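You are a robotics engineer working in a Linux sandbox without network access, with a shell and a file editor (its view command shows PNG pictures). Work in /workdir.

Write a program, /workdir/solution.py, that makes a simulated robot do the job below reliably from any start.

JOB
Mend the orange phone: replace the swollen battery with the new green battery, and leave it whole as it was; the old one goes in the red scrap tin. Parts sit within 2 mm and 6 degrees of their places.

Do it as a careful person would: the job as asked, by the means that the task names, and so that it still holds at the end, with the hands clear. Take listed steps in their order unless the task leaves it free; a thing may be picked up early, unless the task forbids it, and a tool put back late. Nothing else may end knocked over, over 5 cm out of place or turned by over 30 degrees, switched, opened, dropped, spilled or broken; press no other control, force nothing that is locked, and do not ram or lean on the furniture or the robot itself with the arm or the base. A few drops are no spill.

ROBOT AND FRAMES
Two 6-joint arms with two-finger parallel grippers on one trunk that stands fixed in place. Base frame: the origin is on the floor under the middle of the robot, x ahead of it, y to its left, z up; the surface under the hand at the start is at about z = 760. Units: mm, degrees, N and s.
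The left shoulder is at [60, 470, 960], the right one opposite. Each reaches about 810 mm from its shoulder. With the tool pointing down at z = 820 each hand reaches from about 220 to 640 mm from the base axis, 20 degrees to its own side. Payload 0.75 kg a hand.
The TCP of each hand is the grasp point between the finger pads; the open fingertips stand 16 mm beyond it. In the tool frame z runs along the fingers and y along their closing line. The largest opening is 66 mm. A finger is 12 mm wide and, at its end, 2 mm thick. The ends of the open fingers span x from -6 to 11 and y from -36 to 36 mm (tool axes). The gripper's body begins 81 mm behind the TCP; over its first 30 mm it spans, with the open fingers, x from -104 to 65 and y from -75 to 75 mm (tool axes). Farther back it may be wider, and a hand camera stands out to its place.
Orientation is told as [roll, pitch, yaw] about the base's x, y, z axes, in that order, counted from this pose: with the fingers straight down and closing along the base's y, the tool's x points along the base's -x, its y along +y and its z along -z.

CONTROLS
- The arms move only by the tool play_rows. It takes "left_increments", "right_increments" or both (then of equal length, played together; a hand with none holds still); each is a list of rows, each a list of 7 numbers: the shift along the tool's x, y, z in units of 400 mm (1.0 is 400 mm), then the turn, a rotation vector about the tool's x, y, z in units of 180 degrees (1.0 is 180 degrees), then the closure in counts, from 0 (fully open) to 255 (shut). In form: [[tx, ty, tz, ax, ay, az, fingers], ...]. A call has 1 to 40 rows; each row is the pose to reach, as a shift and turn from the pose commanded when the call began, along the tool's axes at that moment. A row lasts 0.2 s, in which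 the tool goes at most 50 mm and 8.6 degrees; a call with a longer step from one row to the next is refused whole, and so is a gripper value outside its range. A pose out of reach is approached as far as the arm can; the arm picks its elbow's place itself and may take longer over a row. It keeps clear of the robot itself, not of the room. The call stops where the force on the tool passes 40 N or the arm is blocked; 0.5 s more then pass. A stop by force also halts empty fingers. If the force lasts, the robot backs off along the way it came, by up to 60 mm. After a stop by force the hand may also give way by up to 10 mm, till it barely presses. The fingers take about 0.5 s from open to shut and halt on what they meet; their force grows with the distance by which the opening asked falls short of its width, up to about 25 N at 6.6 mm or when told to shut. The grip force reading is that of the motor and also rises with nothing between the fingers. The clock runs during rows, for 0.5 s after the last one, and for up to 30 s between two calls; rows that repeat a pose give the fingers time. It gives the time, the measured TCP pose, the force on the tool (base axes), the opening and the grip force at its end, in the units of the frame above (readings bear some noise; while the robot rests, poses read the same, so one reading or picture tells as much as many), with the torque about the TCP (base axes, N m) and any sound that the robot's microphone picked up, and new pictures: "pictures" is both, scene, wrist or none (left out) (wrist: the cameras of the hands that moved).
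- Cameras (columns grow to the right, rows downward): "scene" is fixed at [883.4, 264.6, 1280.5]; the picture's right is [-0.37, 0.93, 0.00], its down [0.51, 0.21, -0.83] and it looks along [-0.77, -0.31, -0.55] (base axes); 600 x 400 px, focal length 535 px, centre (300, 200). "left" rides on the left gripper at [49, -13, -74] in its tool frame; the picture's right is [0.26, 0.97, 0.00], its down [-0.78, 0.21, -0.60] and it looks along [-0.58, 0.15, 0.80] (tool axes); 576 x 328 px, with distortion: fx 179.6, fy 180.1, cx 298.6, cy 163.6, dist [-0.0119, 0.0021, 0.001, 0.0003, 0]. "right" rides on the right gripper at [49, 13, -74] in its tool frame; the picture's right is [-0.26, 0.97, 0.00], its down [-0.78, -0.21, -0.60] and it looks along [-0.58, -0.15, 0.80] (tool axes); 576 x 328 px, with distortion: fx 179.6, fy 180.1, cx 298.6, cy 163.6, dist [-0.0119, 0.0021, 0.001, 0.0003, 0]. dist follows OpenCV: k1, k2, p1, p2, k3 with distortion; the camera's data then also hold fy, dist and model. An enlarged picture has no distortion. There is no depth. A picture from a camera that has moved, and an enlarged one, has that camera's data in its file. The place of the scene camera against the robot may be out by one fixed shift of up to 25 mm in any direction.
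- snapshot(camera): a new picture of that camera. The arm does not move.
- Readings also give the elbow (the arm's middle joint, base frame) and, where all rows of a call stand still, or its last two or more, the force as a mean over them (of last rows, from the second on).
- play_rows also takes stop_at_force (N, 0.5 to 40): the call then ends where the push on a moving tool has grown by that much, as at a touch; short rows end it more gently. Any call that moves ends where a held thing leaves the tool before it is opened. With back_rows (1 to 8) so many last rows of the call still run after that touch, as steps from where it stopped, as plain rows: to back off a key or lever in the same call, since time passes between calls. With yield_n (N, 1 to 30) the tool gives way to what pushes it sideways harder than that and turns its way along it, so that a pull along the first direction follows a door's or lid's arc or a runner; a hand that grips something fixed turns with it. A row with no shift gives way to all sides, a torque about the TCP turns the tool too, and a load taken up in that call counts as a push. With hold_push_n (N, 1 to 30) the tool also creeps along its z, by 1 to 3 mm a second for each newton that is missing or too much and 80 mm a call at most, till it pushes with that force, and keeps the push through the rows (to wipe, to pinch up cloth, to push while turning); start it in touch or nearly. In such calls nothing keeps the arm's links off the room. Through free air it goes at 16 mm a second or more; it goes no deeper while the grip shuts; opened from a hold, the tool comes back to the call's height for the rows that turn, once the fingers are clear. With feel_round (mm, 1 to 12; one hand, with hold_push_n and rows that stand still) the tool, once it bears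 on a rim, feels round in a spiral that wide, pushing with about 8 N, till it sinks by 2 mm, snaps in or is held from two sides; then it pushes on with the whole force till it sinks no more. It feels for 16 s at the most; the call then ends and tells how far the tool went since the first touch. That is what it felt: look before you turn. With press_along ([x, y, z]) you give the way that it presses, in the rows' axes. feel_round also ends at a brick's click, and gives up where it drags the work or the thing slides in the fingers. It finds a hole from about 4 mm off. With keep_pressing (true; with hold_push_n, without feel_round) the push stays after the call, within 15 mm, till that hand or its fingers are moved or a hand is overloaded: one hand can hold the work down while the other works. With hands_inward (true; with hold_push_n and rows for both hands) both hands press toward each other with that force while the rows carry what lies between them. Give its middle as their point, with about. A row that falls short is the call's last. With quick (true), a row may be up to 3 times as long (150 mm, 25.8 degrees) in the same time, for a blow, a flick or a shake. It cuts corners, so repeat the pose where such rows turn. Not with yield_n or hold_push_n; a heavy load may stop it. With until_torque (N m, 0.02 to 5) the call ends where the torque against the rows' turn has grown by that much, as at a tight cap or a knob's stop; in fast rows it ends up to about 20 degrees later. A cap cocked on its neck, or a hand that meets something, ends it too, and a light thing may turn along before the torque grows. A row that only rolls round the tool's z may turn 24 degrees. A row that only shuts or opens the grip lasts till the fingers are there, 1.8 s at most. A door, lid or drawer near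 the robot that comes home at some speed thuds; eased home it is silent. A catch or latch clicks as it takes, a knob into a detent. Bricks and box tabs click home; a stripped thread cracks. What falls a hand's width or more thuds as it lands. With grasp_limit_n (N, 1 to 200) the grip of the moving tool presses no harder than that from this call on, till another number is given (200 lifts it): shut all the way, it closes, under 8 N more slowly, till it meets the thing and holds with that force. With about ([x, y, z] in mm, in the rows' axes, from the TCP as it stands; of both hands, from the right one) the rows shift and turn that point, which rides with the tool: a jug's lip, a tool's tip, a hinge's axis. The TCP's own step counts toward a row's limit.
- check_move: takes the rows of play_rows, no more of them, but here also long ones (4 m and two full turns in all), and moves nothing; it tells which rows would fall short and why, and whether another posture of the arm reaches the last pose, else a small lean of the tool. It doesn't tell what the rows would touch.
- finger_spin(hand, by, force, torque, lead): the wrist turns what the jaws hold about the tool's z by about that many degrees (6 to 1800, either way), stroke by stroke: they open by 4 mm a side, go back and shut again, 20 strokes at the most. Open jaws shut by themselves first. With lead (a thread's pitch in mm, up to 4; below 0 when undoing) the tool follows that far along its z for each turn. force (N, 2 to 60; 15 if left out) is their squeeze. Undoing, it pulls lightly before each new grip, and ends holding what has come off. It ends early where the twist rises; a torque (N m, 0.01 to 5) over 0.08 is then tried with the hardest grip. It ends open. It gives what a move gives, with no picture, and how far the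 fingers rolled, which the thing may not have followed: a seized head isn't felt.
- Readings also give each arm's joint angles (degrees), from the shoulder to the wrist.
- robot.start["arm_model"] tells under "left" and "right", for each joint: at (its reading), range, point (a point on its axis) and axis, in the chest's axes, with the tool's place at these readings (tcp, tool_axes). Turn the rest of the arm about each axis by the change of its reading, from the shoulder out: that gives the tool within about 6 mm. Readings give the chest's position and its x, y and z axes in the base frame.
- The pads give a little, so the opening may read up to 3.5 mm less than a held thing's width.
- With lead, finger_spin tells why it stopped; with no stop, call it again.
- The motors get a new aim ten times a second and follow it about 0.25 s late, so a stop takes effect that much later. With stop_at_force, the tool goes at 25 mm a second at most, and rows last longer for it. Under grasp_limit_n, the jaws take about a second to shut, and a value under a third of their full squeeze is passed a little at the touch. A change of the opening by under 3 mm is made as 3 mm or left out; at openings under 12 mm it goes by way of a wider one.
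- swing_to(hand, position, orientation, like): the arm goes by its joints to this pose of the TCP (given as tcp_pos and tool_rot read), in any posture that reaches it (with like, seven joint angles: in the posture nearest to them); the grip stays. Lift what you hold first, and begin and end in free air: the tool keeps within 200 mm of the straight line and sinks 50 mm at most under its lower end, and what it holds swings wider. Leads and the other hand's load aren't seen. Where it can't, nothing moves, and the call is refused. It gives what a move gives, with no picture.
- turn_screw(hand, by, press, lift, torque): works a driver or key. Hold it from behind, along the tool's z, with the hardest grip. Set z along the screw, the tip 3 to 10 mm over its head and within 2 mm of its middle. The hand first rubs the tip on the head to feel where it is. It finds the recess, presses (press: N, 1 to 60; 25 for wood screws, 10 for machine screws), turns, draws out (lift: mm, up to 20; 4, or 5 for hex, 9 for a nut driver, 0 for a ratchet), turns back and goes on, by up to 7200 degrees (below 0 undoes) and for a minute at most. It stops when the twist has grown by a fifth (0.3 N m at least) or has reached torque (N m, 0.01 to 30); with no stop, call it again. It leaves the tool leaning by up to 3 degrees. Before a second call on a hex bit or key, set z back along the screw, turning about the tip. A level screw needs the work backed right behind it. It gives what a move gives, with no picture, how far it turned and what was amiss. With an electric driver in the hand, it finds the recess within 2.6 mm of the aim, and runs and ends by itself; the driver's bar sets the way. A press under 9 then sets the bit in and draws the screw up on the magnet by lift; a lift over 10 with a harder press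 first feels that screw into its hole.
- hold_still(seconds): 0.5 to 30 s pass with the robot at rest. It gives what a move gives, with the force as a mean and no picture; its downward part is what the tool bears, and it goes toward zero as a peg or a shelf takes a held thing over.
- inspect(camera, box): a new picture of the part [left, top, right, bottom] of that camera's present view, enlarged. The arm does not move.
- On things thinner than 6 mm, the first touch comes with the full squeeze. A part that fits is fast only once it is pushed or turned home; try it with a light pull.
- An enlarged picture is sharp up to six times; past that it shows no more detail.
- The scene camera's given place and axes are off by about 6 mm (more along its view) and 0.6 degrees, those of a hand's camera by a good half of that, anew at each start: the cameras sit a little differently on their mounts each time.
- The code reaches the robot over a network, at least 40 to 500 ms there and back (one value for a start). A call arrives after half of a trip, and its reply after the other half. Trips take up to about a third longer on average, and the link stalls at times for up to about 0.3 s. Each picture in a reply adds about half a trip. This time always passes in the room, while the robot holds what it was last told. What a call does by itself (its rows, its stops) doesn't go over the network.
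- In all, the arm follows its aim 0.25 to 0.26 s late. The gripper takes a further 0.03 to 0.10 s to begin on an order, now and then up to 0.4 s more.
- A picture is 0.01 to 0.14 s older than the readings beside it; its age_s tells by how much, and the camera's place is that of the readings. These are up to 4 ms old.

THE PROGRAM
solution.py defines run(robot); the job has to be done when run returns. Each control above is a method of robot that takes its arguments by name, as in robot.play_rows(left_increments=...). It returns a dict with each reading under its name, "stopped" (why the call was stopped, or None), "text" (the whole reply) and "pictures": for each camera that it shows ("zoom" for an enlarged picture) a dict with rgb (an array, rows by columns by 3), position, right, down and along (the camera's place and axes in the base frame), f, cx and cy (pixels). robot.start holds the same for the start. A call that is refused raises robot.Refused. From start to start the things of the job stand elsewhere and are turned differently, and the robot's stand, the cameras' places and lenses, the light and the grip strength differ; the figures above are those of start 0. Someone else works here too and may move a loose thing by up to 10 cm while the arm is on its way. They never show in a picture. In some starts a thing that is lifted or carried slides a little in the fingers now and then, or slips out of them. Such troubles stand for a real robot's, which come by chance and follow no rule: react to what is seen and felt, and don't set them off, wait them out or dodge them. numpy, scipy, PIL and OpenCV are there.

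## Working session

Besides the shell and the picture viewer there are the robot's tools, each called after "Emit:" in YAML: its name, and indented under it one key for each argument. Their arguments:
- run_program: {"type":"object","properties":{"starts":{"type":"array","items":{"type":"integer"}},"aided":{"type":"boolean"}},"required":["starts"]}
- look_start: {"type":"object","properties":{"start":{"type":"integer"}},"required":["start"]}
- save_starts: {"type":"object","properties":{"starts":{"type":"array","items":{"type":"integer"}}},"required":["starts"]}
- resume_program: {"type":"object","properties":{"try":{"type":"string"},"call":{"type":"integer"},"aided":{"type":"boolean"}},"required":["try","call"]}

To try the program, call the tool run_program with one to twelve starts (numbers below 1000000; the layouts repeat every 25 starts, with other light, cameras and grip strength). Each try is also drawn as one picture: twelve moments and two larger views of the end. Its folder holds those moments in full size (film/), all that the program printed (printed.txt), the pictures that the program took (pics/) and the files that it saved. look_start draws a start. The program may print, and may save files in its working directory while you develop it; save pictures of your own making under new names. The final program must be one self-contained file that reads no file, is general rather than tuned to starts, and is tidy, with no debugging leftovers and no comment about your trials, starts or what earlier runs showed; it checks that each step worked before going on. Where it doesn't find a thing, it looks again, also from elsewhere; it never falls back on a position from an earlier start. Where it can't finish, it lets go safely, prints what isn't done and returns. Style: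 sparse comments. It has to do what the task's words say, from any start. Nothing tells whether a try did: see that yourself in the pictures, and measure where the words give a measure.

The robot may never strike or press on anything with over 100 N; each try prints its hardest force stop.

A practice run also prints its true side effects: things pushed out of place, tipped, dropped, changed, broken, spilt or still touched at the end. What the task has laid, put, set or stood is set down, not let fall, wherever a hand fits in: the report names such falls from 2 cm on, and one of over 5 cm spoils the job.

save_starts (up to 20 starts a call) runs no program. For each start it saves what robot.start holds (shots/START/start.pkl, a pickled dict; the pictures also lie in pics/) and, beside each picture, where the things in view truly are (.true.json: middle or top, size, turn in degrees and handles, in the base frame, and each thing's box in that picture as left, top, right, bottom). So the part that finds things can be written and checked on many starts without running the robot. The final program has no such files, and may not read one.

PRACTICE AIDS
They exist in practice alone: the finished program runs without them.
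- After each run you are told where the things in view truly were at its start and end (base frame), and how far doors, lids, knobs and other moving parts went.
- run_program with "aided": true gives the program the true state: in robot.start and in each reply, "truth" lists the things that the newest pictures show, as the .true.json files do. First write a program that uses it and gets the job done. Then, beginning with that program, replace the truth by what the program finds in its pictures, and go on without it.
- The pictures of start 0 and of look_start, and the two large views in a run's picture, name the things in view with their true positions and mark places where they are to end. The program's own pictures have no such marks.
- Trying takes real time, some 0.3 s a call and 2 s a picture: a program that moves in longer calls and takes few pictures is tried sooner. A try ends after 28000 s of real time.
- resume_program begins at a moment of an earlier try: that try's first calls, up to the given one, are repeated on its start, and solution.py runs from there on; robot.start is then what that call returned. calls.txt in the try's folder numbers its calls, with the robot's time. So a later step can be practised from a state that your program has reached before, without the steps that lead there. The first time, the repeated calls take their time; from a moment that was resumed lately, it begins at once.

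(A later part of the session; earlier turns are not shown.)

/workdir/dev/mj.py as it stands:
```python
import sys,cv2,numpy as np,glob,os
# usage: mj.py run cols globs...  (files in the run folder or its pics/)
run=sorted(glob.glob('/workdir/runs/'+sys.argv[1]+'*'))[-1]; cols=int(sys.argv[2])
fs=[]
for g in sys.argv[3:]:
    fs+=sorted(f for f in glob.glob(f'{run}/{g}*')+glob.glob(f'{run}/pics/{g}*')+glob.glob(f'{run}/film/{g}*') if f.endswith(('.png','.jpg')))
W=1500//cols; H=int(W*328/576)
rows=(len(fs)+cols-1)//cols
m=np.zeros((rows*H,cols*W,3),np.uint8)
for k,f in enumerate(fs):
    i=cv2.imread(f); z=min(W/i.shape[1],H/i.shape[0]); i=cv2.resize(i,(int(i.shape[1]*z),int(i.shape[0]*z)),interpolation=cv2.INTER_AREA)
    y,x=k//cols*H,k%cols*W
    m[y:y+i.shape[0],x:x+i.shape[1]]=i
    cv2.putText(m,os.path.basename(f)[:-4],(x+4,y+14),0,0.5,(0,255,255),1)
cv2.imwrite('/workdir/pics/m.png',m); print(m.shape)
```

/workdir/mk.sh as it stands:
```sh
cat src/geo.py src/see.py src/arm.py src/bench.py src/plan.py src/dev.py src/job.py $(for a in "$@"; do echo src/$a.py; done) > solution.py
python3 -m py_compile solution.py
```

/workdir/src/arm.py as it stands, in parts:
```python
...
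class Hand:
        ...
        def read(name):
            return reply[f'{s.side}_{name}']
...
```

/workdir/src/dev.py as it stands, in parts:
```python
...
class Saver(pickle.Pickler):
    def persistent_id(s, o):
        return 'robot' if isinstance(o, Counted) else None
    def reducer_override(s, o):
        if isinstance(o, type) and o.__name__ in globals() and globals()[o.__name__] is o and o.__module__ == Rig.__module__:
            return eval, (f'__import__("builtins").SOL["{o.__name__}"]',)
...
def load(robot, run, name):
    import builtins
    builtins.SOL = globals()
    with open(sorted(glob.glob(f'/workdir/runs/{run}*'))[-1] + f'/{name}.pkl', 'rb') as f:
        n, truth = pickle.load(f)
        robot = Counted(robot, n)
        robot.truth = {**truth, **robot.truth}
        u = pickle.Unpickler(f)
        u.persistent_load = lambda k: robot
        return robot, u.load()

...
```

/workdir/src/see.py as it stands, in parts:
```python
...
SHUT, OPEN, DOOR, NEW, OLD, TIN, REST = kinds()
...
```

Emit:
run_program:
  starts: [0]
  aided: true

```text
start 0: the program crashed; ended at 0 s after 0 calls; force stops 0; side effects: none; picture: runs/034_start0/film.png
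truly, at the start (base frame, mm): orange phone middle [422.0, 54.0, 767.0], turned -109.0 degrees; new green battery middle [419.0, -75.0, 779.0], turned -59.0 degrees; orange battery door middle [408.0, 59.0, 772.0], turned -109.0 degrees; red scrap tin top [437.0, 191.0, 764.0], turned -97.0 degrees; battery rest middle [419.0, -75.0, 768.0], turned -59.0 degrees; red scrap tin middle [437.0, 191.0, 771.0], turned -97.0 degrees; star screwdriver middle [612.0, -102.0, 765.0], turned 1.0 degrees; flat screwdriver middle [612.0, -74.0, 765.0], turned 4.0 degrees; cross-head screwdriver middle [612.0, -130.0, 765.0], turned -2.0 degrees
truly, at the end (base frame, mm): orange phone middle [422.0, 54.0, 767.0], turned -109.0 degrees; new green battery middle [419.0, -75.0, 779.0], turned -59.0 degrees; orange battery door middle [408.0, 59.0, 772.0], turned -109.0 degrees; red scrap tin top [437.0, 191.0, 764.0], turned -97.0 degrees; battery rest middle [419.0, -75.0, 768.0], turned -59.0 degrees; red scrap tin middle [437.0, 191.0, 771.0], turned -97.0 degrees; star screwdriver middle [612.0, -102.0, 765.0], turned 1.0 degrees; flat screwdriver middle [612.0, -74.0, 765.0], turned 4.0 degrees; cross-head screwdriver middle [612.0, -130.0, 765.0], turned -2.0 degrees
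== find the things  (call 0, t 0.0)
   truth: phone [422, 54, 767] y-19 t0 | new [419, -75, 779] y31 t0 | door [408, 59, 772] y-19 t0
Traceback (most recent call last):
  File "solution.py", line 1322, in run
    begin(job, name)  #DEV
    ~~~~~^^^^^^^^^^^
  File "solution.py", line 942, in begin
    save('step' + name.split()[0] + name.split()[-1], job.robot, job)
    ~~~~^^^^^^^^^^^^^^^^^^^^^^^^^^^^^^^^^^^^^^^^^^^^^^^^^^^^^^^^^^^^^
  File "solution.py", line 901, in save
    Saver(f).dump(state)
    ~~~~~~~~~~~~~^^^^^^^
AttributeError: Can't get local object 'prism.<locals>.edges'
```

```bash
cd /workdir && python3 - <<'E'
def sub(path, old, new, count=1):
    s=open(path).read()
    assert old in s, (path, old)
    open(path,'w').write(s.replace(old,new,count))
D='/workdir/src/dev.py'
sub(D,"""        return 'robot' if isinstance(o, Counted) else None
    def reducer_override(s, o):
""","""        if isinstance(o, Kind):
            return next(k for k in 'SHUT OPEN DOOR NEW OLD TIN REST'.split() if globals()[k] is o)
        return 'robot' if isinstance(o, Counted) else None
    def reducer_override(s, o):
        if isinstance(o, Picture):
            return Picture, (o.data, o.place)
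""")
sub(D,"u.persistent_load = lambda k: robot","u.persistent_load = lambda k: robot if k == 'robot' else globals()[k]")
E
sh mk.sh
```

```text
(no output)
```

Emit:
run_program:
  starts: [0]
  aided: true

```text
start 0: the program ran to its end; ended at 533 s after 365 calls; force stops 0; side effects: none; picture: runs/035_start0/film.png
truly, at the start (base frame, mm): orange phone middle [422.0, 54.0, 767.0], turned -109.0 degrees; new green battery middle [419.0, -75.0, 779.0], turned -59.0 degrees; orange battery door middle [408.0, 59.0, 772.0], turned -109.0 degrees; red scrap tin top [437.0, 191.0, 764.0], turned -97.0 degrees; battery rest middle [419.0, -75.0, 768.0], turned -59.0 degrees; red scrap tin middle [437.0, 191.0, 771.0], turned -97.0 degrees; star screwdriver middle [612.0, -102.0, 765.0], turned 1.0 degrees; flat screwdriver middle [612.0, -74.0, 765.0], turned 4.0 degrees; cross-head screwdriver middle [612.0, -130.0, 765.0], turned -2.0 degrees
truly, at the end (base frame, mm): orange phone middle [424.0, 54.0, 767.0], turned -109.0 degrees; orange battery door middle [409.0, 59.0, 772.0], turned -109.0 degrees; swollen battery middle [435.0, 187.0, 767.0], turned 114.0 degrees; red scrap tin top [437.0, 191.0, 764.0], turned -97.0 degrees; red scrap tin middle [437.0, 191.0, 771.0], turned -97.0 degrees; battery rest middle [419.0, -75.0, 768.0], turned -59.0 degrees; scrap tray middle [610.0, 210.0, 775.0], turned -87.0 degrees; scrap circuit board middle [610.0, 211.0, 765.0], turned -87.0 degrees; scrap circuit board middle [607.0, 267.0, 765.0], turned -87.0 degrees; scrap circuit board middle [613.0, 155.0, 765.0], turned -87.0 degrees; cleaning brush middle [620.0, -195.0, 768.0], turned 0.0 degrees; cross-head screwdriver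 middle [612.0, -130.0, 765.0], turned -2.0 degrees; black test lead plug middle [595.0, -474.0, 797.0], turned -90.0 degrees; star screwdriver middle [612.0, -102.0, 765.0], turned 1.0 degrees; small steel dish middle [650.0, -275.0, 774.0], turned -90.0 degrees; red test lead plug middle [595.0, -506.0, 797.0], turned -90.0 degrees
truly, parts that move: kitchen scale tare button slides from 0 (shut) to 2 (open) mm: -0 at the start, -0 to -0 on the way, -0 at the end
 door at [322.4  42.1 770.1   0.4  -0.5 -90.5] tip in it [-7.6 -0.1  0.4 -0.1  5.2  0. ] 0.66
   #329 left zoom phone at [322.3  42.8 758.8   0.1  -0.5 -90.6] tip in it [-6.8  0.1 11.8  0.2  5.3  0.2] 0.94
   misfit [0.8 0.2 2.3 0.3 0.  0.1]
   left lowered 0 [0. 0. 2. 0. 0. 0.] F [-0.4  0.3  5.1]
   press [322.9  49.3 769.7] [-1.5  2.1  8.1] 
   press [322.9  49.4 769.6] [-1.3  1.8 10.9] 
   press [323.   49.6 769.5] [-0.6  0.6 14.8] 
#333 t483.9 left at [322.6  49.7 768.3] lag [ 7.1 -9.9 19. ] F [ 0.6 -1.4 15.4] open 47.2 ['heard: snap']
   press [322.6  49.7 768.3] [ 0.6 -1.4 15.4] heard: snap
   #338 left zoom phone at [323.5  42.7 758.5   0.4  -0.  -90.5] tip in it [-7.2  0.5 56.9  0.1  5.1  0. ] 0.92
== put the phone back  (call 339, t 495.9)
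   truth: phone [321, 41, 767] y-86 t0 | new [321, 50, 769] y-86 t0 | door [320, 56, 772] y-86 t0 | old [435, 187, 767] y204 t0
CHECKPOINT stepputback 339
   scene phone (np.float64(0.8376342887878419), np.float64(0.9099099099099099)) [316.9  37.7 755.7   1.7  -0.5 -85.3] known [323.5  42.7 758.5   0.4  -0.  -90.5]
   scene tin (np.float64(0.733256459236145), 0) [434. 192. 760.   0.   0.  85.] known [434. 192. 760.   0.   0.  80.]
   phone to [422.9  56.7 760.    0.    0.  -23.1]
   fetch phone left [0.  0.  2.5 0.  0.  0. ] 0.13
   #342 left wide phone at [323.8  42.8 759.1   0.7   0.3 -90.8] tip in it [ 0.2  2.2 47.9  0.1 -0.3  0.1] [0.92, 0.87]
   #343 left zoom phone at [323.7  42.9 758.9   0.7   0.4 -90.7] tip in it [ 0.2  2.3 48.1  0.1 -0.4  0. ] 0.93
   left skew [-1.5  1.2 -0. ] lift 1.59
   left settled 1 [-0.8 -0.  -0.1] [ 0.2 -0.2  0. ] F [ 0.7 -0.9  1.3]
   #346 left zoom phone at [322.7  42.4 760.1   0.   -0.1 -90.7] tip in it [-0.9  0.3 19.8  0.2  0.4  0.1] 0.92
   left settled 2 [0.3 0.3 0.5] [-0.1  0.   0. ] F [ 0.6 -0.9  0.8]
   #349 left zoom phone at [323.1  42.8 760.1   0.1  -0.1 -90.8] tip in it [ 0.7 -0.1  3.  -0.1 -0.2  0. ] 0.9
   #351 left zoom phone at [323.1  42.7 759.8   0.1  -0.1 -90.8] tip in it [ 0.7 -0.1  3.  -0.1 -0.2  0. ] 0.89
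   #354 left held phone at [424.5  58.4 794.2   0.2  -0.  -23.2] tip in it [ 0.7 -0.1  3.1 -0.3 -0.1  0.1] 0.87
   left lowered 4 [ 0.9 -1.1 12.3 -0.1 -0.3  0. ] F [-0.5  1.1  5.1]
   #363 left wide phone at [424.2  55.5 760.1   0.3   0.  -22.8] tip in it [ 3.3 -1.8 53.6 -0.5 -0.7 -0. ] [0.91, 0.91]
   #364 left zoom phone at [424.1  55.5 760.    0.2   0.  -22.9] tip in it [ 3.4 -1.9 53.7 -0.4 -0.7  0. ] 0.98
   left skew [-1.7  1.3 -0. ] lift 1.63
Done.
```

```bash
cd /workdir && sed 's/np.float64//g; s/\(\.[0-9][0-9]\)[0-9]\{4,\}/\1/g; s/  */ /g' runs/035_start0/printed.txt | cut -c1-170 | head -250
```

```text
== find the things (call 0, t 0.0)
 truth: phone [422, 54, 767] y-19 t0 | new [419, -75, 779] y31 t0 | door [408, 59, 772] y-19 t0
CHECKPOINT stepfindthings 0
 left calibration [-0.2 2.1 0.7 -0.4 -0.1 0.2] 1.0
 right calibration [ 1.3 5.2 -4.3 0.3 0.2 -0.4] 1.0
 scene phone ((0.89), (0.86)) [418.2 26.3 755.3 2.2 0.2 -18.4] known [422.6 28.3 760. 0. 0. -18.5]
 scene new battery ((1.07), (0.96)) [ 421.6 -100. 776.7 0.4 -0.2 32.6] known [ 421.2 -100.4 776. 0. 0. 33. ]
 scene tin ((0.91), 0) [434. 166. 760. 0. 0. 85.] known [434. 166. 760. 0. 0. 85.]
 #11 left wide phone at [426.3 57. 759. 0.7 -1.3 -23. ] tip in it [ 8.8 -30.6 64. -0.5 -8.4 4.4] [0.9, 0.92]
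 #12 left zoom phone at [426.2 56.9 759.2 2.4 -0.8 -22.9] tip in it [ 8.3 -28.6 64.8 -2.3 -8.7 4.7] 0.95
 left skew [-1.9 1.7 -0. ] lift 1.99
 #14 left wide phone at [422.5 55. 760.3 0.1 -0.6 -23.2] tip in it [ 3.2 -0.9 63.8 -0. -9.1 0.5] [0.88, 0.88]
 #15 left zoom phone at [422.4 54.9 760.6 -0.1 0. -23.1] tip in it [ 2.6 -1. 63.6 0.2 -9.7 0.3] 0.98
 left skew [-1.8 1.6 -0. ] lift 1.43
 scene phone ((0.89), (0.87)) [417.8 26.2 755. 2.3 0. -18.4] known [422.4 55.1 760. 0. 0. -23.1]
 scene new battery ((1.07), (0.96)) [ 421.3 -100.3 776.5 0.3 -0.3 32.6] known [ 421.2 -100.4 776. 0. 0. 33. ]
 scene tin ((0.91), 0) [434. 166. 760. 0. 0. 85.] known [434. 166. 760. 0. 0. 85.]
 shift [ 0.3 26.6 0. ]
 scene phone ((0.89), (0.88)) [419.4 53.1 755.9 2.3 0.6 -18.6] known [422.2 28.4 760. 0. 0. -18.4]
 scene new battery ((1.06), (0.96)) [421.7 -73.6 776.3 0.3 -0.4 32.8] known [ 420.8 -100.6 776. 0. 0. 32.6]
 scene tin ((0.91), 0) [434. 192. 760. 0. 0. 85.] known [434. 166. 760. 0. 0. 85.]
== take off the door (call 18, t 0)
 truth: phone [422, 54, 767] y-19 t0 | new [419, -75, 779] y31 t0 | door [408, 59, 772] y-19 t0
CHECKPOINT steptakedoor 18
 scene phone ((0.89), (0.88)) [418.2 52.9 755.3 2.2 -0. -18.3] known [423. 54.9 760. 0. 0. -18.6]
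 scene new battery ((1.07), (0.9375)) [421.8 -73.5 776.7 0.3 -0.2 32.7] known [421.4 -73.8 776. 0. 0. 32.8]
 scene tin ((0.91), 0) [434. 192. 760. 0. 0. 85.] known [434. 192. 760. 0. 0. 85.]
 phone to [320. 40. 760. 0. 0. -90.]
 fetch phone left [0. 0. 2.5 0. 0. 0. ] 0.14
 #21 left wide phone at [422.5 55.4 760.1 -0.1 0.2 -23. ] tip in it [ 1.2 -1.9 46.5 0.2 0.1 4.2] [0.92, 0.9]
 #22 left zoom phone at [422.4 55.4 760. -0.1 0.2 -23. ] tip in it [ 1.3 -1.9 46.6 0.1 0.1 4.2] 0.96
 left skew [-1.8 1.4 -0. ] lift 1.45
 left settled 1 [-1.7 -0.3 -1.6] [ 0.1 0.3 -0.3] F [ 3.2 -4.1 -0.7]
 #25 left zoom phone at [423. 55. 761.1 -0. -0.1 -23.1] tip in it [-2.2 -0.1 17.3 0. 0.4 -0.2] 0.95
 left NOT settled [ 0.3 1.6 -0.5] [ 0.2 -0.1 -0. ] F [-3. 3.4 -0.6]
 #40 left zoom phone at [422.6 56. 759.8 -0. 0.1 -23.2] tip in it [ 1. 0.8 3.3 0.2 -0.2 0.1] 0.92
 #42 left zoom phone at [422.9 56.7 759.9 -0.2 0.1 -23.1] tip in it [ 1. -0. 3.2 0.2 -0.1 0.1] 0.93
 #45 left held phone at [319.5 39.3 796.8 -0.3 0.3 -90.2] tip in it [ 1. -0. 3.2 0.5 -0.2 0.1] 0.87
 left lowered 7 [ 0.4 -0. 11.9 -0. -0.1 -0.1] F [-1.3 3. 5.6]
 #57 left wide phone at [320.5 36.4 759.4 0.2 -0.7 -89.2] tip in it [ 1.2 1.4 55.3 0.4 0.5 -0.6] [0.92, 0.88]
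 #58 left zoom phone at [320.4 36.4 759.5 0. -0.2 -89.1] tip in it [ 0.9 1.3 55.2 0.6 0. -0.7] 0.94
 left skew [-1.6 1.5 -0. ] lift 1.98
 #61 right wide phone at [320.2 35.2 759.4 1.3 -0.6 -85.2] tip in it [28.4 -2.6 51.2 -1.7 32.7 -4.9] [0.95, 0.91]
 #62 right zoom phone at [320.2 35.4 759.4 1.2 -0.8 -85.2] tip in it [28.7 -2.7 51. -1.6 32.9 -4.9] 1.0
 right skew [ 0.7 1.3 -0. ] lift 0.27
 right settled 2 [ 1. 1.7 -2.1] [-0.2 0.1 -0.3] F [ 1.6 2.1 -2.4]
 #66 right zoom phone at [319. 35.4 759.6 0. 0. -85.2] tip in it [30.4 1.8 18.3 -0.2 31.7 -0.4] 1.0
 right settled 7 [ 0.1 -1. -0.6] [-0.2 0. -0.1] F [ 1.2 2. -1.8]
 #74 right zoom phone at [319.2 35. 759.4 0. -0.1 -85.2] tip in it [29.7 -1.1 3.1 -0. 31.9 -0. ] 1.0
 #76 right zoom phone at [318.6 34.9 759.5 0. -0.1 -85.8] tip in it [30.2 -0. 3. -0. 32. 0.5] 1.0
 #79 left wide phone at [316. 32.4 759.4 0.6 -0.4 -89.7] tip in it [ -8.6 1.2 56.5 0.8 20.8 -176. ] [0.93, 0.87]
 #80 left zoom phone at [316. 32.3 759.2 0.5 -0.6 -89.7] tip in it [ -8.5 1.1 56.7 0.7 20.6 -176. ] 0.98
 left skew [-0.9 2. -0. ] lift 2.82
 left settled 1 [0.5 0.3 0.3] [0.1 0.2 0.2] F [-0.8 0. 1. ]
 #83 left zoom phone at [314.9 32.2 760.3 -0. 0.1 -89.9] tip in it [ -9.2 0.2 20. 0.2 21. -179.5] 0.92
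 left settled 4 [-0.3 0.1 -0.2] [0.1 0.1 0.1] F [-2.1 3.1 0.7]
 #88 left zoom phone at [314.9 32.4 759.9 -0. 0.2 -89.9] tip in it [ -7.6 -0.1 10.4 0.1 21. -179.8] 0.98
 #90 left zoom phone at [314.9 32.3 759.9 -0. 0.2 -89.9] tip in it [ -7.9 -0. 10.2 0.2 20.9 -179.9] 0.92
#92 t126.9 left at [315.2 39.6 771.5] lag [-3.7 5.5 -7.7] F [-2.4 4. -1.5] open 47.2 ['heard: pop']
 pull 1.37 [-2.4 4. -1.5] holder [320. 2.8 762.3] [ 2.3 2.4 17.1] heard: pop
 #100 left held door at [409.9 37.4 793.8 0.9 -3.4 -90.3] tip in it [ -10. 0.1 4.4 1.4 17.3 -179.2] 0.94
 left lowered 5 [-0.8 1.8 11.9 0.3 0.5 0.1] F [-3.3 4.6 7.7]
 #110 left wide door at [409.5 41.6 759.8 -0.4 0.1 -89.8] tip in it [ -9.7 0.5 55.5 1.5 16.9 -179.5] [0.97, 0.99]
 #111 left zoom door at [409.5 41.5 759.6 -0.8 0.3 -89.9] tip in it [ -10. 0.1 55.7 1.1 17.1 -179.6] 1.0
== put the swollen battery in the tin (call 112, t 162.1)
 truth: phone [317, 34, 767] y-85 t0 | new [419, -75, 779] y31 t0 | door [410, 56, 762] y-86 t0 | old [316, 44, 769] y-85 t0
CHECKPOINT stepputtin 112
 scene phone ((0.75), (0.9)) [319.4 35. 761.4 1.6 -1.1 -83.5] known [314.9 32.3 759.9 -0. 0.2 -89.9]
 scene new battery ((1.07), (0.96)) [421.9 -73.4 776.6 0.3 -0.4 32.8] known [421.4 -73.8 776. 0. 0. 32.8]
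 scene tin ((0.91), 0) [434. 192. 760. 0. 0. 85.] known [434. 192. 760. 0. 0. 85.]
 scene door ((0.94), (0.92)) [408.1 39.8 755.1 -0.6 1.2 -86. ] known [409.5 41.5 759.6 -0.8 0.3 -89.9]
 #115 right wide phone at [316.9 34.9 761.1 0.1 -1.2 -85.4] tip in it [31.8 -6. 46.2 -0.5 33.6 -4.5] [0.77, 0.93]
 #116 right zoom phone at [317. 35.1 760.3 -0.2 -0.6 -85.3] tip in it [31.6 -6.4 47.2 -0.1 33. -4.4] 0.95
 right skew [1.3 1.1 0. ] lift -0.42
 right settled 1 [ 0.6 -0.5 1.4] [ 0.1 0.3 -0.1] F [-0.6 -2. 1.9]
 #119 right zoom phone at [317.7 34.5 759.7 0. 0.2 -85.3] tip in it [29.3 -1. 21.8 -0.4 31.8 -0.3] 1.0
 right settled 2 [-0.1 -0.9 -0.4] [-0.4 0.2 -0.2] F [-1.4 -1.2 1.6]
 #122 right zoom phone at [317.2 34.5 759.9 0.2 0.1 -85.2] tip in it [30. -0.4 2.8 -0.5 31.8 -0.5] 1.0
 #124 right zoom phone at [317.4 34.7 759.5 0.2 -0.1 -85.3] tip in it [30. -0. 2.8 -0.3 32. -0.1] 1.0
 #127 left wide old at [317.2 23.7 762.9 -0.1 -0.2 0. ] tip in it [-2.1 21.9 50.5 0.2 17.9 94.5] [0.67, 0.71]
 #128 left zoom old at [317.5 24. 760.4 -3.7 -0.3 0.1] tip in it [-2.3 18.3 54.3 -0. 14.3 94.3] 0.62
 #131 left wide old at [317.2 31.2 766.3 -0.2 0.2 -88.8] tip in it [ -8.4 46.2 72.5 7.7 20.1 -81. ] [0.55, 0.85]
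 #132 left zoom old at [315.5 31.6 761.9 -0.7 1.7 -88.6] tip in it [ -9.7 47.2 77.1 9.3 20.4 -80.6] 0.84
 #135 left wide old at [316.6 43.7 765.9 -0. -0.1 -89.1] tip in it [ 10.3 1. 43.1 0.8 16.2 -179. ] [0.68, 0.96]
 #136 left zoom old at [316.5 43.6 765.6 0.1 0.2 -89.1] tip in it [ 10.1 1.2 43.4 0.9 16.5 -178.9] 1.0
 left settled 4 [ 0. 0.4 -0.7] [ 0.3 0.3 -0. ] F [-1.1 1.1 -1.7]
 #142 left zoom old at [314.5 42.9 765.6 0.1 0.2 -89.4] tip in it [ -2.8 1.7 10.6 0.3 17.7 -179.7] 1.0
 left NOT settled [-1. -1. 0.7] [-0.2 -0.1 0.3] F [ 0.3 -0.4 8.8]
 #146 left zoom old at [314.9 42.9 765.9 0.2 0.3 -89.3] tip in it [ -1.1 0.6 2.3 0. 18.3 -179.8] 1.0
 #148 left zoom old at [314.9 42.9 765.9 0.3 0.3 -89.3] tip in it [ -0.7 0.1 2.6 0.1 18.3 -179.8] 1.0
#149 t230.0 left at [315.2 42.9 769.4] lag [-1.2 1.3 -1. ] F [-2.3 3.6 2.4] open 32.9 ['heard: pop']
 pull 1.27 [-1.3 2.1 -2. ] holder [319.8 3.4 761.3] [-1.8 -1.8 31.9] heard: pop
 #158 left held old at [ 432.4 190.8 795.6 -1.3 -0.4 -124.6] tip in it [ -0.6 0. 2.3 -0.9 18.3 179.7] 0.97
 #158 left wide tin at [434. 192. 760. 0. 0. 80.] tip in it [ -1. 1.1 37.9 0.4 18.7 -24.4] [0.51, 0.0]
 #161 left held old at [ 432.4 189.9 794.2 0.9 0.1 -160. ] tip in it [ -0.7 0.1 2.5 0. 18.7 -179.9] 1.0
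 left lowered 5 [ 0.7 0.1 12.4 0.1 -0. -0.1] F [-5.7 3.6 6.4]
 #171 left wide old at [ 432.9 189.2 763.8 -0.3 -0.6 -159.9] tip in it [ 0.2 0.5 53.4 -0.5 18.5 179.7] [0.89, 0.99]
 #172 left zoom old at [ 432.8 189.2 763.3 -0.5 -0.7 -159.9] tip in it [ 0.2 0.4 53.8 -0.8 18.4 179.6] 1.0
== fit the new battery (call 173, t 270.7)
 truth: phone [317, 33, 767] y-85 t0 | new [419, -75, 779] y31 t0 | door [410, 56, 762] y-86 t0 | old [435, 187, 767] y204 t0
CHECKPOINT stepfitbattery 173
 scene phone ((0.73), (0.976)) [320. 34.6 761.9 1.6 -1.2 -82.9] known [317.4 34.7 759.5 0.2 -0.1 -85.3]
 scene new battery ((1.07), (0.97)) [421.7 -73.5 776.5 0.5 -0.3 32.8] known [421.4 -73.8 776. 0. 0. 32.8]
 scene tin ((0.73), 0) [434. 192. 760. 0. 0. 85.] known [434. 192. 760. 0. 0. 80.]
 scene door ((0.94), (0.94)) [407.9 39.7 754.9 -0.5 1.1 -85.9] known [409.5 41.5 759.6 -0.8 0.3 -89.9]
 fetch new battery right [ 0. 0. 1.9 0. 10. 0. ] 0.97
 #176 right wide new at [418.5 -71.4 773.1 0.5 -0.4 31.4] tip in it [ 3. -1.8 49.5 -0.2 10.6 1.2] [1.11, 0.99]
 #177 right zoom new at [418.4 -71.4 772.8 1.6 -1.6 31.2] tip in it [ 4.1 -0.9 49.7 -1.3 11.8 1.1] 0.96
 right settled 1 [ 0.5 -0.1 2.2] [ 0.1 -0.1 -0.2] F [-3.2 -4.1 -0.6]
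 #180 right zoom new at [418.4 -72.6 773.6 1.5 -1.7 31.3] tip in it [ 1.2 1.1 12.6 0. 10. -0.2] 0.86
 right settled 2 [ 0.8 -0.2 0.5] [-0.1 -0.1 0.2] F [ 0. -0.4 -1.2]
 #183 right zoom new at [418.1 -73.1 773.4 1.6 -1.8 31.4] tip in it [ 1.3 0.1 2.5 -0.2 10.1 0.1] 0.87
 #185 right zoom new at [417.8 -72.8 773.6 1.5 -1.9 31.4] tip in it [ 1.3 0.1 2.3 -0.1 10.1 0.1] 0.91
 #188 right held new at [314.6 57.3 798.4 -0.3 0.3 -85.3] tip in it [ 1.3 -0.1 2.1 0.4 9.7 0.2] 0.89
 #188 right wide phone at [316.4 38.2 758.2 0.1 1.5 -84.6] tip in it [-19. -0.1 41.7 0. 8.5 -0.6] [0.6, 0.89]
 #189 right held new at [314.5 57.3 798.1 -0.6 -0.2 -85.4] tip in it [ 1.3 0. 2.4 0.7 10.2 0.3] 0.89
 #189 right zoom phone at [316.4 38.3 758.3 0.1 1.9 -84.6] tip in it [-19.2 0. 41.5 -0.1 8.1 -0.5] 0.99
 right skew [-0.6 1.1 -0. ] lift 0.63
 right settled 4 [-1. -1.1 1.4] [-0.2 -0.1 0.2] F [-2.5 -5. 0.5]
 #195 right held new at [314.3 47.8 777.3 0. 0.7 -84.5] tip in it [ 1.3 -0.1 2. 0.8 9.3 0.3] 0.89
 #195 right zoom phone at [316.3 36.6 759.9 -0. -0.3 -84.7] tip in it [-9.9 -1.1 19.4 0.9 10.3 0.6] 0.98
 right settled 7 [ 0.2 0.3 -0.1] [-0. 0. 0.] F [ 1.6 0.7 -2.4]
 #203 right held new at [315.8 46.5 770.4 0.7 -0.4 -84.3] tip in it [ 1.4 -0.1 1.9 0. 9.4 -0.1] 0.89
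 #203 right zoom phone at [315.4 36.5 759.8 -0.1 -0.3 -83.9] tip in it [-8.5 1.3 12.6 0.8 9.3 -0.4] 0.98
 right lowered 7 [0.1 1.4 3.5 0.1 0. 0.2] F [-2.2 -3.9 5.2]
 #211 right held new at [314.3 47.8 766.7 -1. 0.6 -83.8] tip in it [ 1.3 -0.1 1.9 0.9 8.7 0.1] 0.89
 #211 right zoom phone at [314.9 37.7 759.4 -0.1 -0.4 -84.2] tip in it [-8.7 0.3 9.2 0. 9.6 0.4] 0.99
 misfit [-0.1 0.4 0.8 -0.9 1. 0.4]
 right lowered 0 [0. 0. 2. 0. 0. 0.] F [-2.2 -3.9 5.2]
 press [315.1 47.2 768.5] [-0.7 -0.9 8.4] 
#213 t320.5 right at [314.8 46.9 767.7] lag [ 3. 11.6 18.1] F [-0. 0.4 15.6] open 32.9 ['heard: snap']
 press [314.8 46.9 767.7] [-0. 0.4 15.6] heard: snap
 #218 right zoom phone at [318.5 41.9 759.7 -0. -0.3 -84.9] tip in it [-9.2 -0.2 54.6 0.3 9.8 1.5] 0.96
== refit the door (call 219, t 333.6)
 truth: phone [319, 39, 767] y-85 t0 | new [318, 49, 769] y-85 t0 | door [410, 56, 762] y-86 t0 | old [435, 187, 767] y204 t0
CHECKPOINT steprefitdoor 219
 scene phone ((0.75), (0.984)) [321.2 39.6 761.3 1.1 -1.2 -83.4] known [318.5 41.9 759.7 -0. -0.3 -84.9]
 scene tin ((0.73), 0) [434. 192. 760. 0. 0. 85.] known [434. 192. 760. 0. 0. 80.]
 scene door ((0.94), (0.94)) [408.1 39.8 755.1 -0.5 1.2 -85.9] known [409.5 41.5 759.6 -0.8 0.3 -89.9]
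 fetch door left [ -8. 0. 2.4 0. 20. 180. ] 0.42
 #222 left wide door at [409.2 41.4 759.9 -0.4 0.3 -89.9] tip in it [ -8.6 -1.4 47. 0.8 20. -179.7] [0.97, 0.99]
 #223 left zoom door at [409.3 41.4 759.8 -0.4 0.2 -90. ] tip in it [ -8.5 -1.5 47.1 0.8 19.8 -179.7] 1.0
 left settled 3 [-1. -0.6 -1.7] [ 0.1 -0. 0.2] F [-0.1 -0.6 -0.6]
 #228 left zoom door at [408.9 41. 759.8 -0.3 0.2 -90. ] tip in it [ -7.4 1. 9.3 0.1 19.9 -179.7] 1.0
 left settled 2 [ 0.3 -0.3 -0.1] [-0.1 0. 0. ] F [-3.2 3.1 2.7]
 #231 left zoom door at [408.9 40.8 759.8 -0.3 0.3 -90.1] tip in it [ -8.6 0.3 2.3 0. 20.1 -179.9] 1.0
 #233 left zoom door at [410.2 40. 760.5 -0.4 0.2 -90.2] tip in it [ -8.7 0. 2.3 -0.1 20.1 -180. ] 0.99
 #236 left held door at [318.6 51.6 800. 0.4 -0.6 -85.3] tip in it [ -8.7 0. 2.2 0.3 20.2 -179.9] 0.93
 #236 left wide phone NOT FOUND [0.49, 0.1]
Trouble: the phone is not where it was
 at call 236 [('left', array([317.9, 60.3, 802.1]), 47.1, array([ 2.2, -3.3, -1.1])), ('right', array([ 298.8, -279.7, 966.5]), 65.9, array([ 2.3, 1.8, -0.6]))]
 truth: phone [319, 39, 767] y-85 t0 | new [318, 49, 769] y-85 t0 | door [318, 67, 802] y-81 t1 | old [435, 187, 767] y204 t0
 #241 left held door at [409.1 40.1 794.6 -0.4 -0. -85.4] tip in it [ -8.7 0. 2.3 0. 20. -180. ] 0.94
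 left lowered 3 [-0.4 0.8 12.2 0.2 0.3 0.2] F [-1.6 1.6 5.1]
 #249 left wide door at [410.4 40.8 760. -0.2 -0.1 -84.8] tip in it [ -6.2 -2. 56. 0.2 19.7 179.9] [0.97, 1.0]
 #250 left zoom door at [410.5 40.7 759.7 -0.3 0.2 -85. ] tip in it [ -6.5 -2.2 56.2 0.2 20. 180. ] 1.0
 scene phone ((0.75), (0.984)) [321.3 39.6 761.4 1.1 -1.3 -83.3] known [318.5 41.9 759.7 -0. -0.3 -84.9]
 scene tin ((0.73), 0) [434. 192. 760. 0. 0. 85.] known [434. 192. 760. 0. 0. 80.]
 scene door ((0.94), (0.88)) [409.7 40. 755.8 -0.4 0.7 -80.5] known [410.5 40.7 759.7 -0.3 0.2 -85. ]
 fetch door left [ -8. 0. 2.4 0. 20. 180. ] 0.52
 #254 left wide door at [410.3 40.8 760.2 -0.2 0.2 -84.9] tip in it [ -6.2 -2.3 45.2 0.4 20. 179.8] [0.97, 1.0]
 #255 left zoom door at [410.3 40.8 760. -0.3 0.3 -85. ] tip in it [ -6.4 -2.4 45.3 0.3 20.1 179.8] 1.0
 left settled 0 [-1.1 1.2 2.6] [-0.2 0.3 -0. ] F [ 0.6 -0.2 1.3]
 #257 left zoom door at [410.1 40.1 760.2 -0.3 0.3 -85.1] tip in it [ -7.5 -0.9 13.4 0.4 20.2 -179.8] 1.0
 left settled 2 [ 0.2 -0.5 -0.4] [0. 0.1 0.1] F [ 1.1 -0.1 2. ]
 #260 left zoom door at [410. 40.3 759.8 -0.3 0.4 -85.1] tip in it [ -8.1 0.6 2.4 0.1 20.1 -179.8] 1.0
 #262 left zoom door at [410.4 40.4 759.9 -0.3 0.3 -85.5] tip in it [ -8. -0. 2.3 -0. 20. -179.9] 0.94
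Trouble: the door has slipped
 at call 264 [('left', array([317. , 56. , 801.8]), 37.1, array([ 2.6, -3.5, -1.4])), ('right', array([ 298.8, -279.8, 966.5]), 65.9, array([ 2.8, 2.3, -1.3]))]
 truth: phone [319, 39, 767] y-85 t0 | new [318, 49, 769] y-85 t0 | door [316, 61, 778] y-78 t4 | old [435, 187, 767] y204 t0
#265 t401.9 left at [316.5 56.1 802.6] lag [0. 0. 2.8] F [-0.5 1.9 0.1] open 0.0 ['stopped in row 1 (left hand): the held thing left the tool; the commanded pose is now t
Trouble: stopped in row 1 (left hand): the held thing left the tool; the commanded pose is now the measured one
 at call 265 [('left', array([316.5, 56.1, 802.6]), 0.0, array([-0.5, 1.9, 0.1])), ('right', array([ 298.8, -279.8, 966.5]), 65.9, array([ 0.5, 0.2, -0.2]))]
 truth: phone [319, 39, 767] y-85 t0 | new [318, 49, 769] y-85 t0 | door [314, 65, 772] y-79 t5 | old [435, 187, 767] y204 t0
 scene phone ((0.55), (0.696)) [324. 41.2 764.2 0.7 -0.6 -83.2] known [319.4 38.8 759.7 0. 0. -83.3]
 scene tin ((0.73), 0) [434. 192. 760. 0. 0. 85.] known [434. 192. 760. 0. 0. 80.]
 scene door ((0.83), (0.88)) [308.4 44.7 761.8 1.6 -1.8 -81.9] known [318. 48.4 760. 0. 0. -83.3]
 fetch door left [-8. 0. 1.6 0. 10. 0. ] 0.3
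 #274 left wide door at [319. 52.2 772.5 1. -2.7 -82.8] tip in it [-2.8 0.3 33. -0.8 12.8 -0.7] [0.84, 0.94]
 #275 left zoom door at [318.8 52.4 772.5 2.8 -3.6 -82.9] tip in it [-2. 1.4 33. -2.6 13.7 -1.1] 0.95
 left settled 2 [0.6 0.8 0.6] [-0.2 -0.2 0. ] F [-0.4 -0.1 0.5]
 #279 left zoom door at [318.8 52.1 772.2 2.7 -3.6 -83.1] tip in it [-7.7 0.9 11.9 0.3 9.8 0.3] 0.96
 left settled 5 [ 0.3 0.5 -0.6] [-0. -0. 0.1] F [ 1.8 -4.9 -2.5]
 #285 left zoom door at [319.1 52.2 772. 2.6 -3.6 -83.1] tip in it [-7.6 0.3 1.1 0.2 9.9 0.2] 0.95
 #287 left zoom door at [319.2 51.9 772.7 2.7 -3.7 -83.1] tip in it [-7.7 -0.1 1.1 0.2 9.7 0.2] 0.93
 #290 left held door at [319. 50.8 795.9 0.2 1.4 -83.5] tip in it [-8. -0.3 0.6 0.1 8.2 0.3] 0.67
 #290 left wide phone at [319. 40.2 761.6 -0.1 0.1 -88.2] tip in it [-18.6 -0.6 35.1 0.3 9.5 5.1] [0.4, 0.76]
 #291 left held door at [319. 50.8 796.1 -0.3 1.4 -83.4] tip in it [-8. -0.2 0.4 0.5 8.2 0.3] 0.69
 #291 left zoom phone at [319.6 41.1 762.2 -1.5 0.1 -89.6] tip in it [-17.7 -2.6 34.4 1.8 9.3 6.7] 0.86
 left skew [-1. 0.5 -0. ] lift 0.55
 left settled 1 [-1.2 0.2 1.4] [ 0.2 -0.1 -0.1] F [-2.2 3.2 1.6]
 #294 left held door at [320.6 45.2 779.3 0.8 0.3 -89.8] tip in it [-8. -0.2 0.5 -0.2 8.1 0.3] 0.7
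 #294 left zoom phone at [320.8 40.9 759.6 0. -0. -89.5] tip in it [-12.3 -0.3 20.2 0.5 8.4 0.1] 0.9
 left settled 7 [-0.3 0.6 0.9] [ 0.1 0.1 -0.1] F [ 2.3 -3.7 -1.4]
 #302 left held door at [321.3 42.7 773.6 0.1 0. -89.7] tip in it [-8.1 -0.2 0.4 -0.3 8.1 0.3] 0.67
 #302 left zoom phone at [321.3 41.7 759.4 0. -0. -89.8] tip in it [-9. -0.1 14.6 -0.3 8.2 0.4] 0.93
 left lowered 4 [ 0.2 0.3 3.6 -0.1 0.1 0.1] F [-1.5 3.2 5.2]
 #307 left held door at [321.4 43.2 768.4 -0.2 0.6 -89.5] tip in it [-7.6 -0.1 0.8 -0.1 7.4 0. ] 0.91
 #307 left zoom phone at [321.4 40.8 759.3 0. -0.4 -90.3] tip in it [-9.9 -0.2 10.1 -0.4 8.4 0.8] 0.95
 misfit [-2.4 -0. 0.2 -0.2 1. 0.8]
 #308 left held door at [321.4 43.2 768.4 -0.2 0.5 -89.5] tip in it [-7.6 -0.1 0.9 -0.1 7.4 0. ] 0.9
 #308 left zoom phone at [321.5 40.6 759. 0. -0.6 -90.4] tip in it [-10.1 -0.3 10.4 -0.4 8.5 0.9] 0.95
 left settled 14 [0.4 0.5 0. ] [-0. -0.1 0.2] F [ 2.2 -4.8 -1.7]
 #323 left held door at [322. 41.8 772.1 0.1 1.3 -90.1] tip in it [-7.6 -0.1 0.5 -0.1 5.6 0.1] 0.76
 #323 left zoom phone at [321.6 42.2 759.1 0.1 -0.5 -90.5] tip in it [-7.1 0.3 13.7 -0.1 7.4 0.4] 0.92
 left lowered 5 [ 0.8 -0.8 4.9 -0.3 -0.3 -0.1] F [-0.4 0.3 5.1]
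 #329 left held door at [322.4 42.1 770.1 0.4 -0.5 -90.5] tip in it [-7.6 -0.1 0.4 -0.1 5.2 0. ] 0.66
 #329 left zoom phone at [322.3 42.8 758.8 0.1 -0.5 -90.6] tip in it [-6.8 0.1 11.8 0.2 5.3 0.2] 0.94
 misfit [0.8 0.2 2.3 0.3 0. 0.1]
 left lowered 0 [0. 0. 2. 0. 0. 0.] F [-0.4 0.3 5.1]
 press [322.9 49.3 769.7] [-1.5 2.1 8.1] 
 press [322.9 49.4 769.6] [-1.3 1.8 10.9] 
 press [323. 49.6 769.5] [-0.6 0.6 14.8] 
#333 t483.9 left at [322.6 49.7 768.3] lag [ 7.1 -9.9 19. ] F [ 0.6 -1.4 15.4] open 47.2 ['heard: snap']
 press [322.6 49.7 768.3] [ 0.6 -1.4 15.4] heard: snap
 #338 left zoom phone at [323.5 42.7 758.5 0.4 -0. -90.5] tip in it [-7.2 0.5 56.9 0.1 5.1 0. ] 0.92
== put the phone back (call 339, t 495.9)
 truth: phone [321, 41, 767] y-86 t0 | new [321, 50, 769] y-86 t0 | door [320, 56, 772] y-86 t0 | old [435, 187, 767] y204 t0
CHECKPOINT stepputback 339
 scene phone ((0.83), (0.90)) [316.9 37.7 755.7 1.7 -0.5 -85.3] known [323.5 42.7 758.5 0.4 -0. -90.5]
 scene tin ((0.73), 0) [434. 192. 760. 0. 0. 85.] known [434. 192. 760. 0. 0. 80.]
 phone to [422.9 56.7 760. 0. 0. -23.1]
 fetch phone left [0. 0. 2.5 0. 0. 0. ] 0.13
 #342 left wide phone at [323.8 42.8 759.1 0.7 0.3 -90.8] tip in it [ 0.2 2.2 47.9 0.1 -0.3 0.1] [0.92, 0.87]
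 #343 left zoom phone at [323.7 42.9 758.9 0.7 0.4 -90.7] tip in it [ 0.2 2.3 48.1 0.1 -0.4 0. ] 0.93
 left skew [-1.5 1.2 -0. ] lift 1.59
 left settled 1 [-0.8 -0. -0.1] [ 0.2 -0.2 0. ] F [ 0.7 -0.9 1.3]
 #346 left zoom phone at [322.7 42.4 760.1 0. -0.1 -90.7] tip in it [-0.9 0.3 19.8 0.2 0.4 0.1] 0.92
 left settled 2 [0.3 0.3 0.5] [-0.1 0. 0. ] F [ 0.6 -0.9 0.8]
 #349 left zoom phone at [323.1 42.8 760.1 0.1 -0.1 -90.8] tip in it [ 0.7 -0.1 3. -0.1 -0.2 0. ] 0.9
 #351 left zoom phone at [323.1 42.7 759.8 0.1 -0.1 -90.8] tip in it [ 0.7 -0.1 3. -0.1 -0.2 0. ] 0.89
 #354 left held phone at [424.5 58.4 794.2 0.2 -0. -23.2] tip in it [ 0.7 -0.1 3.1 -0.3 -0.1 0.1] 0.87
 left lowered 4 [ 0.9 -1.1 12.3 -0.1 -0.3 0. ] F [-0.5 1.1 5.1]
 #363 left wide phone at [424.2 55.5 760.1 0.3 0. -22.8] tip in it [ 3.3 -1.8 53.6 -0.5 -0.7 -0. ] [0.91, 0.91]
 #364 left zoom phone at [424.1 55.5 760. 0.2 0. -22.9] tip in it [ 3.4 -1.9 53.7 -0.4 -0.7 0. ] 0.98
 left skew [-1.7 1.3 -0. ] lift 1.63
Done.
```

View /workdir/runs/035_start0/film.png

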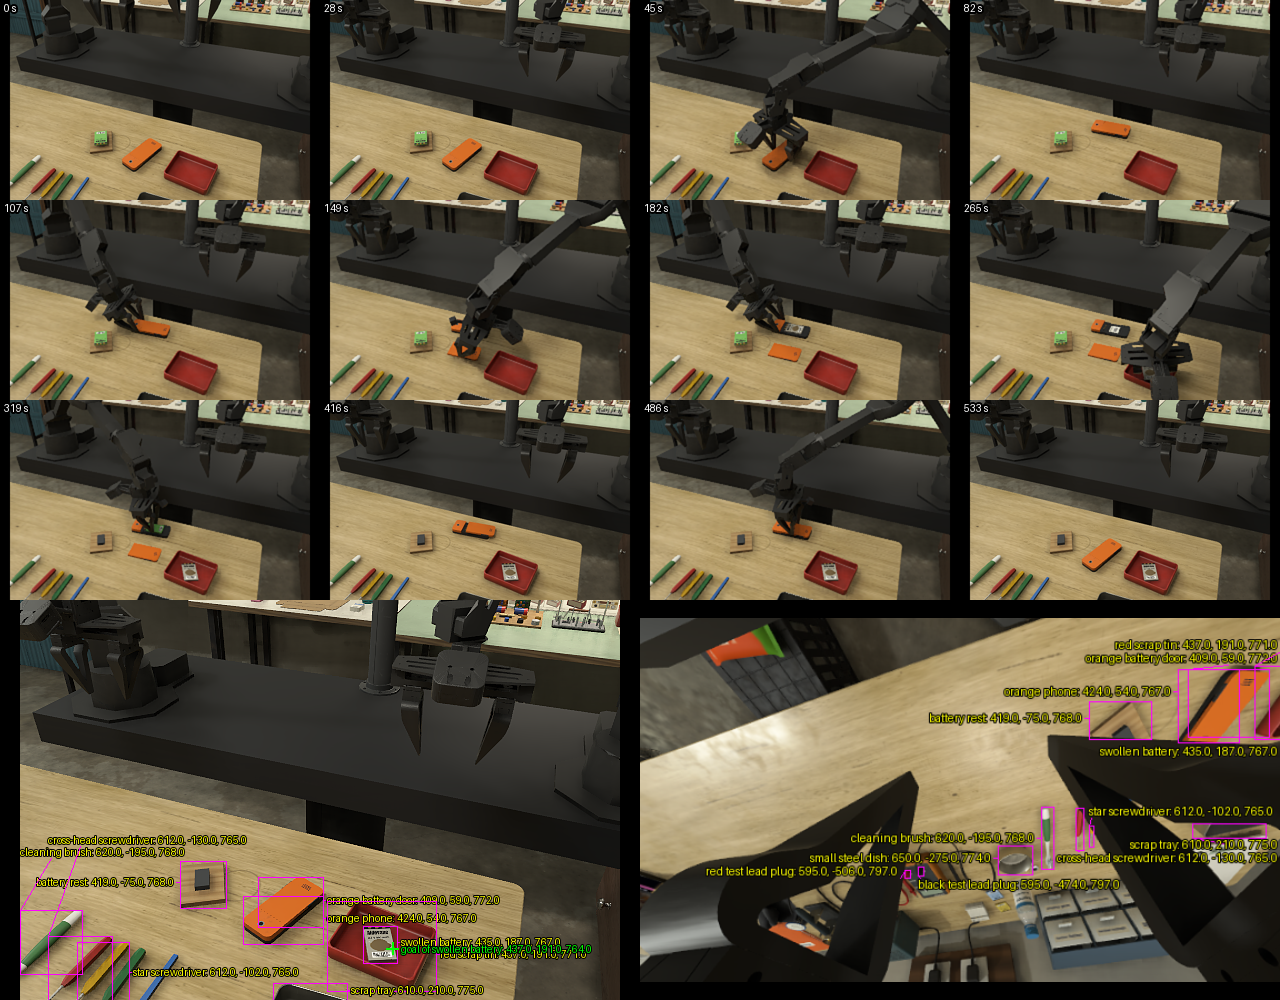

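```bash
cd /workdir && python3 dev/mj.py 035 3 fit127 fit128 fit135 fit158_tin fit188_phone fit236_phone fit290_phone fit291_door fit302_phone fit307_phone fit323_phone fit329_door
```

```text
(1136, 1500, 3)
```

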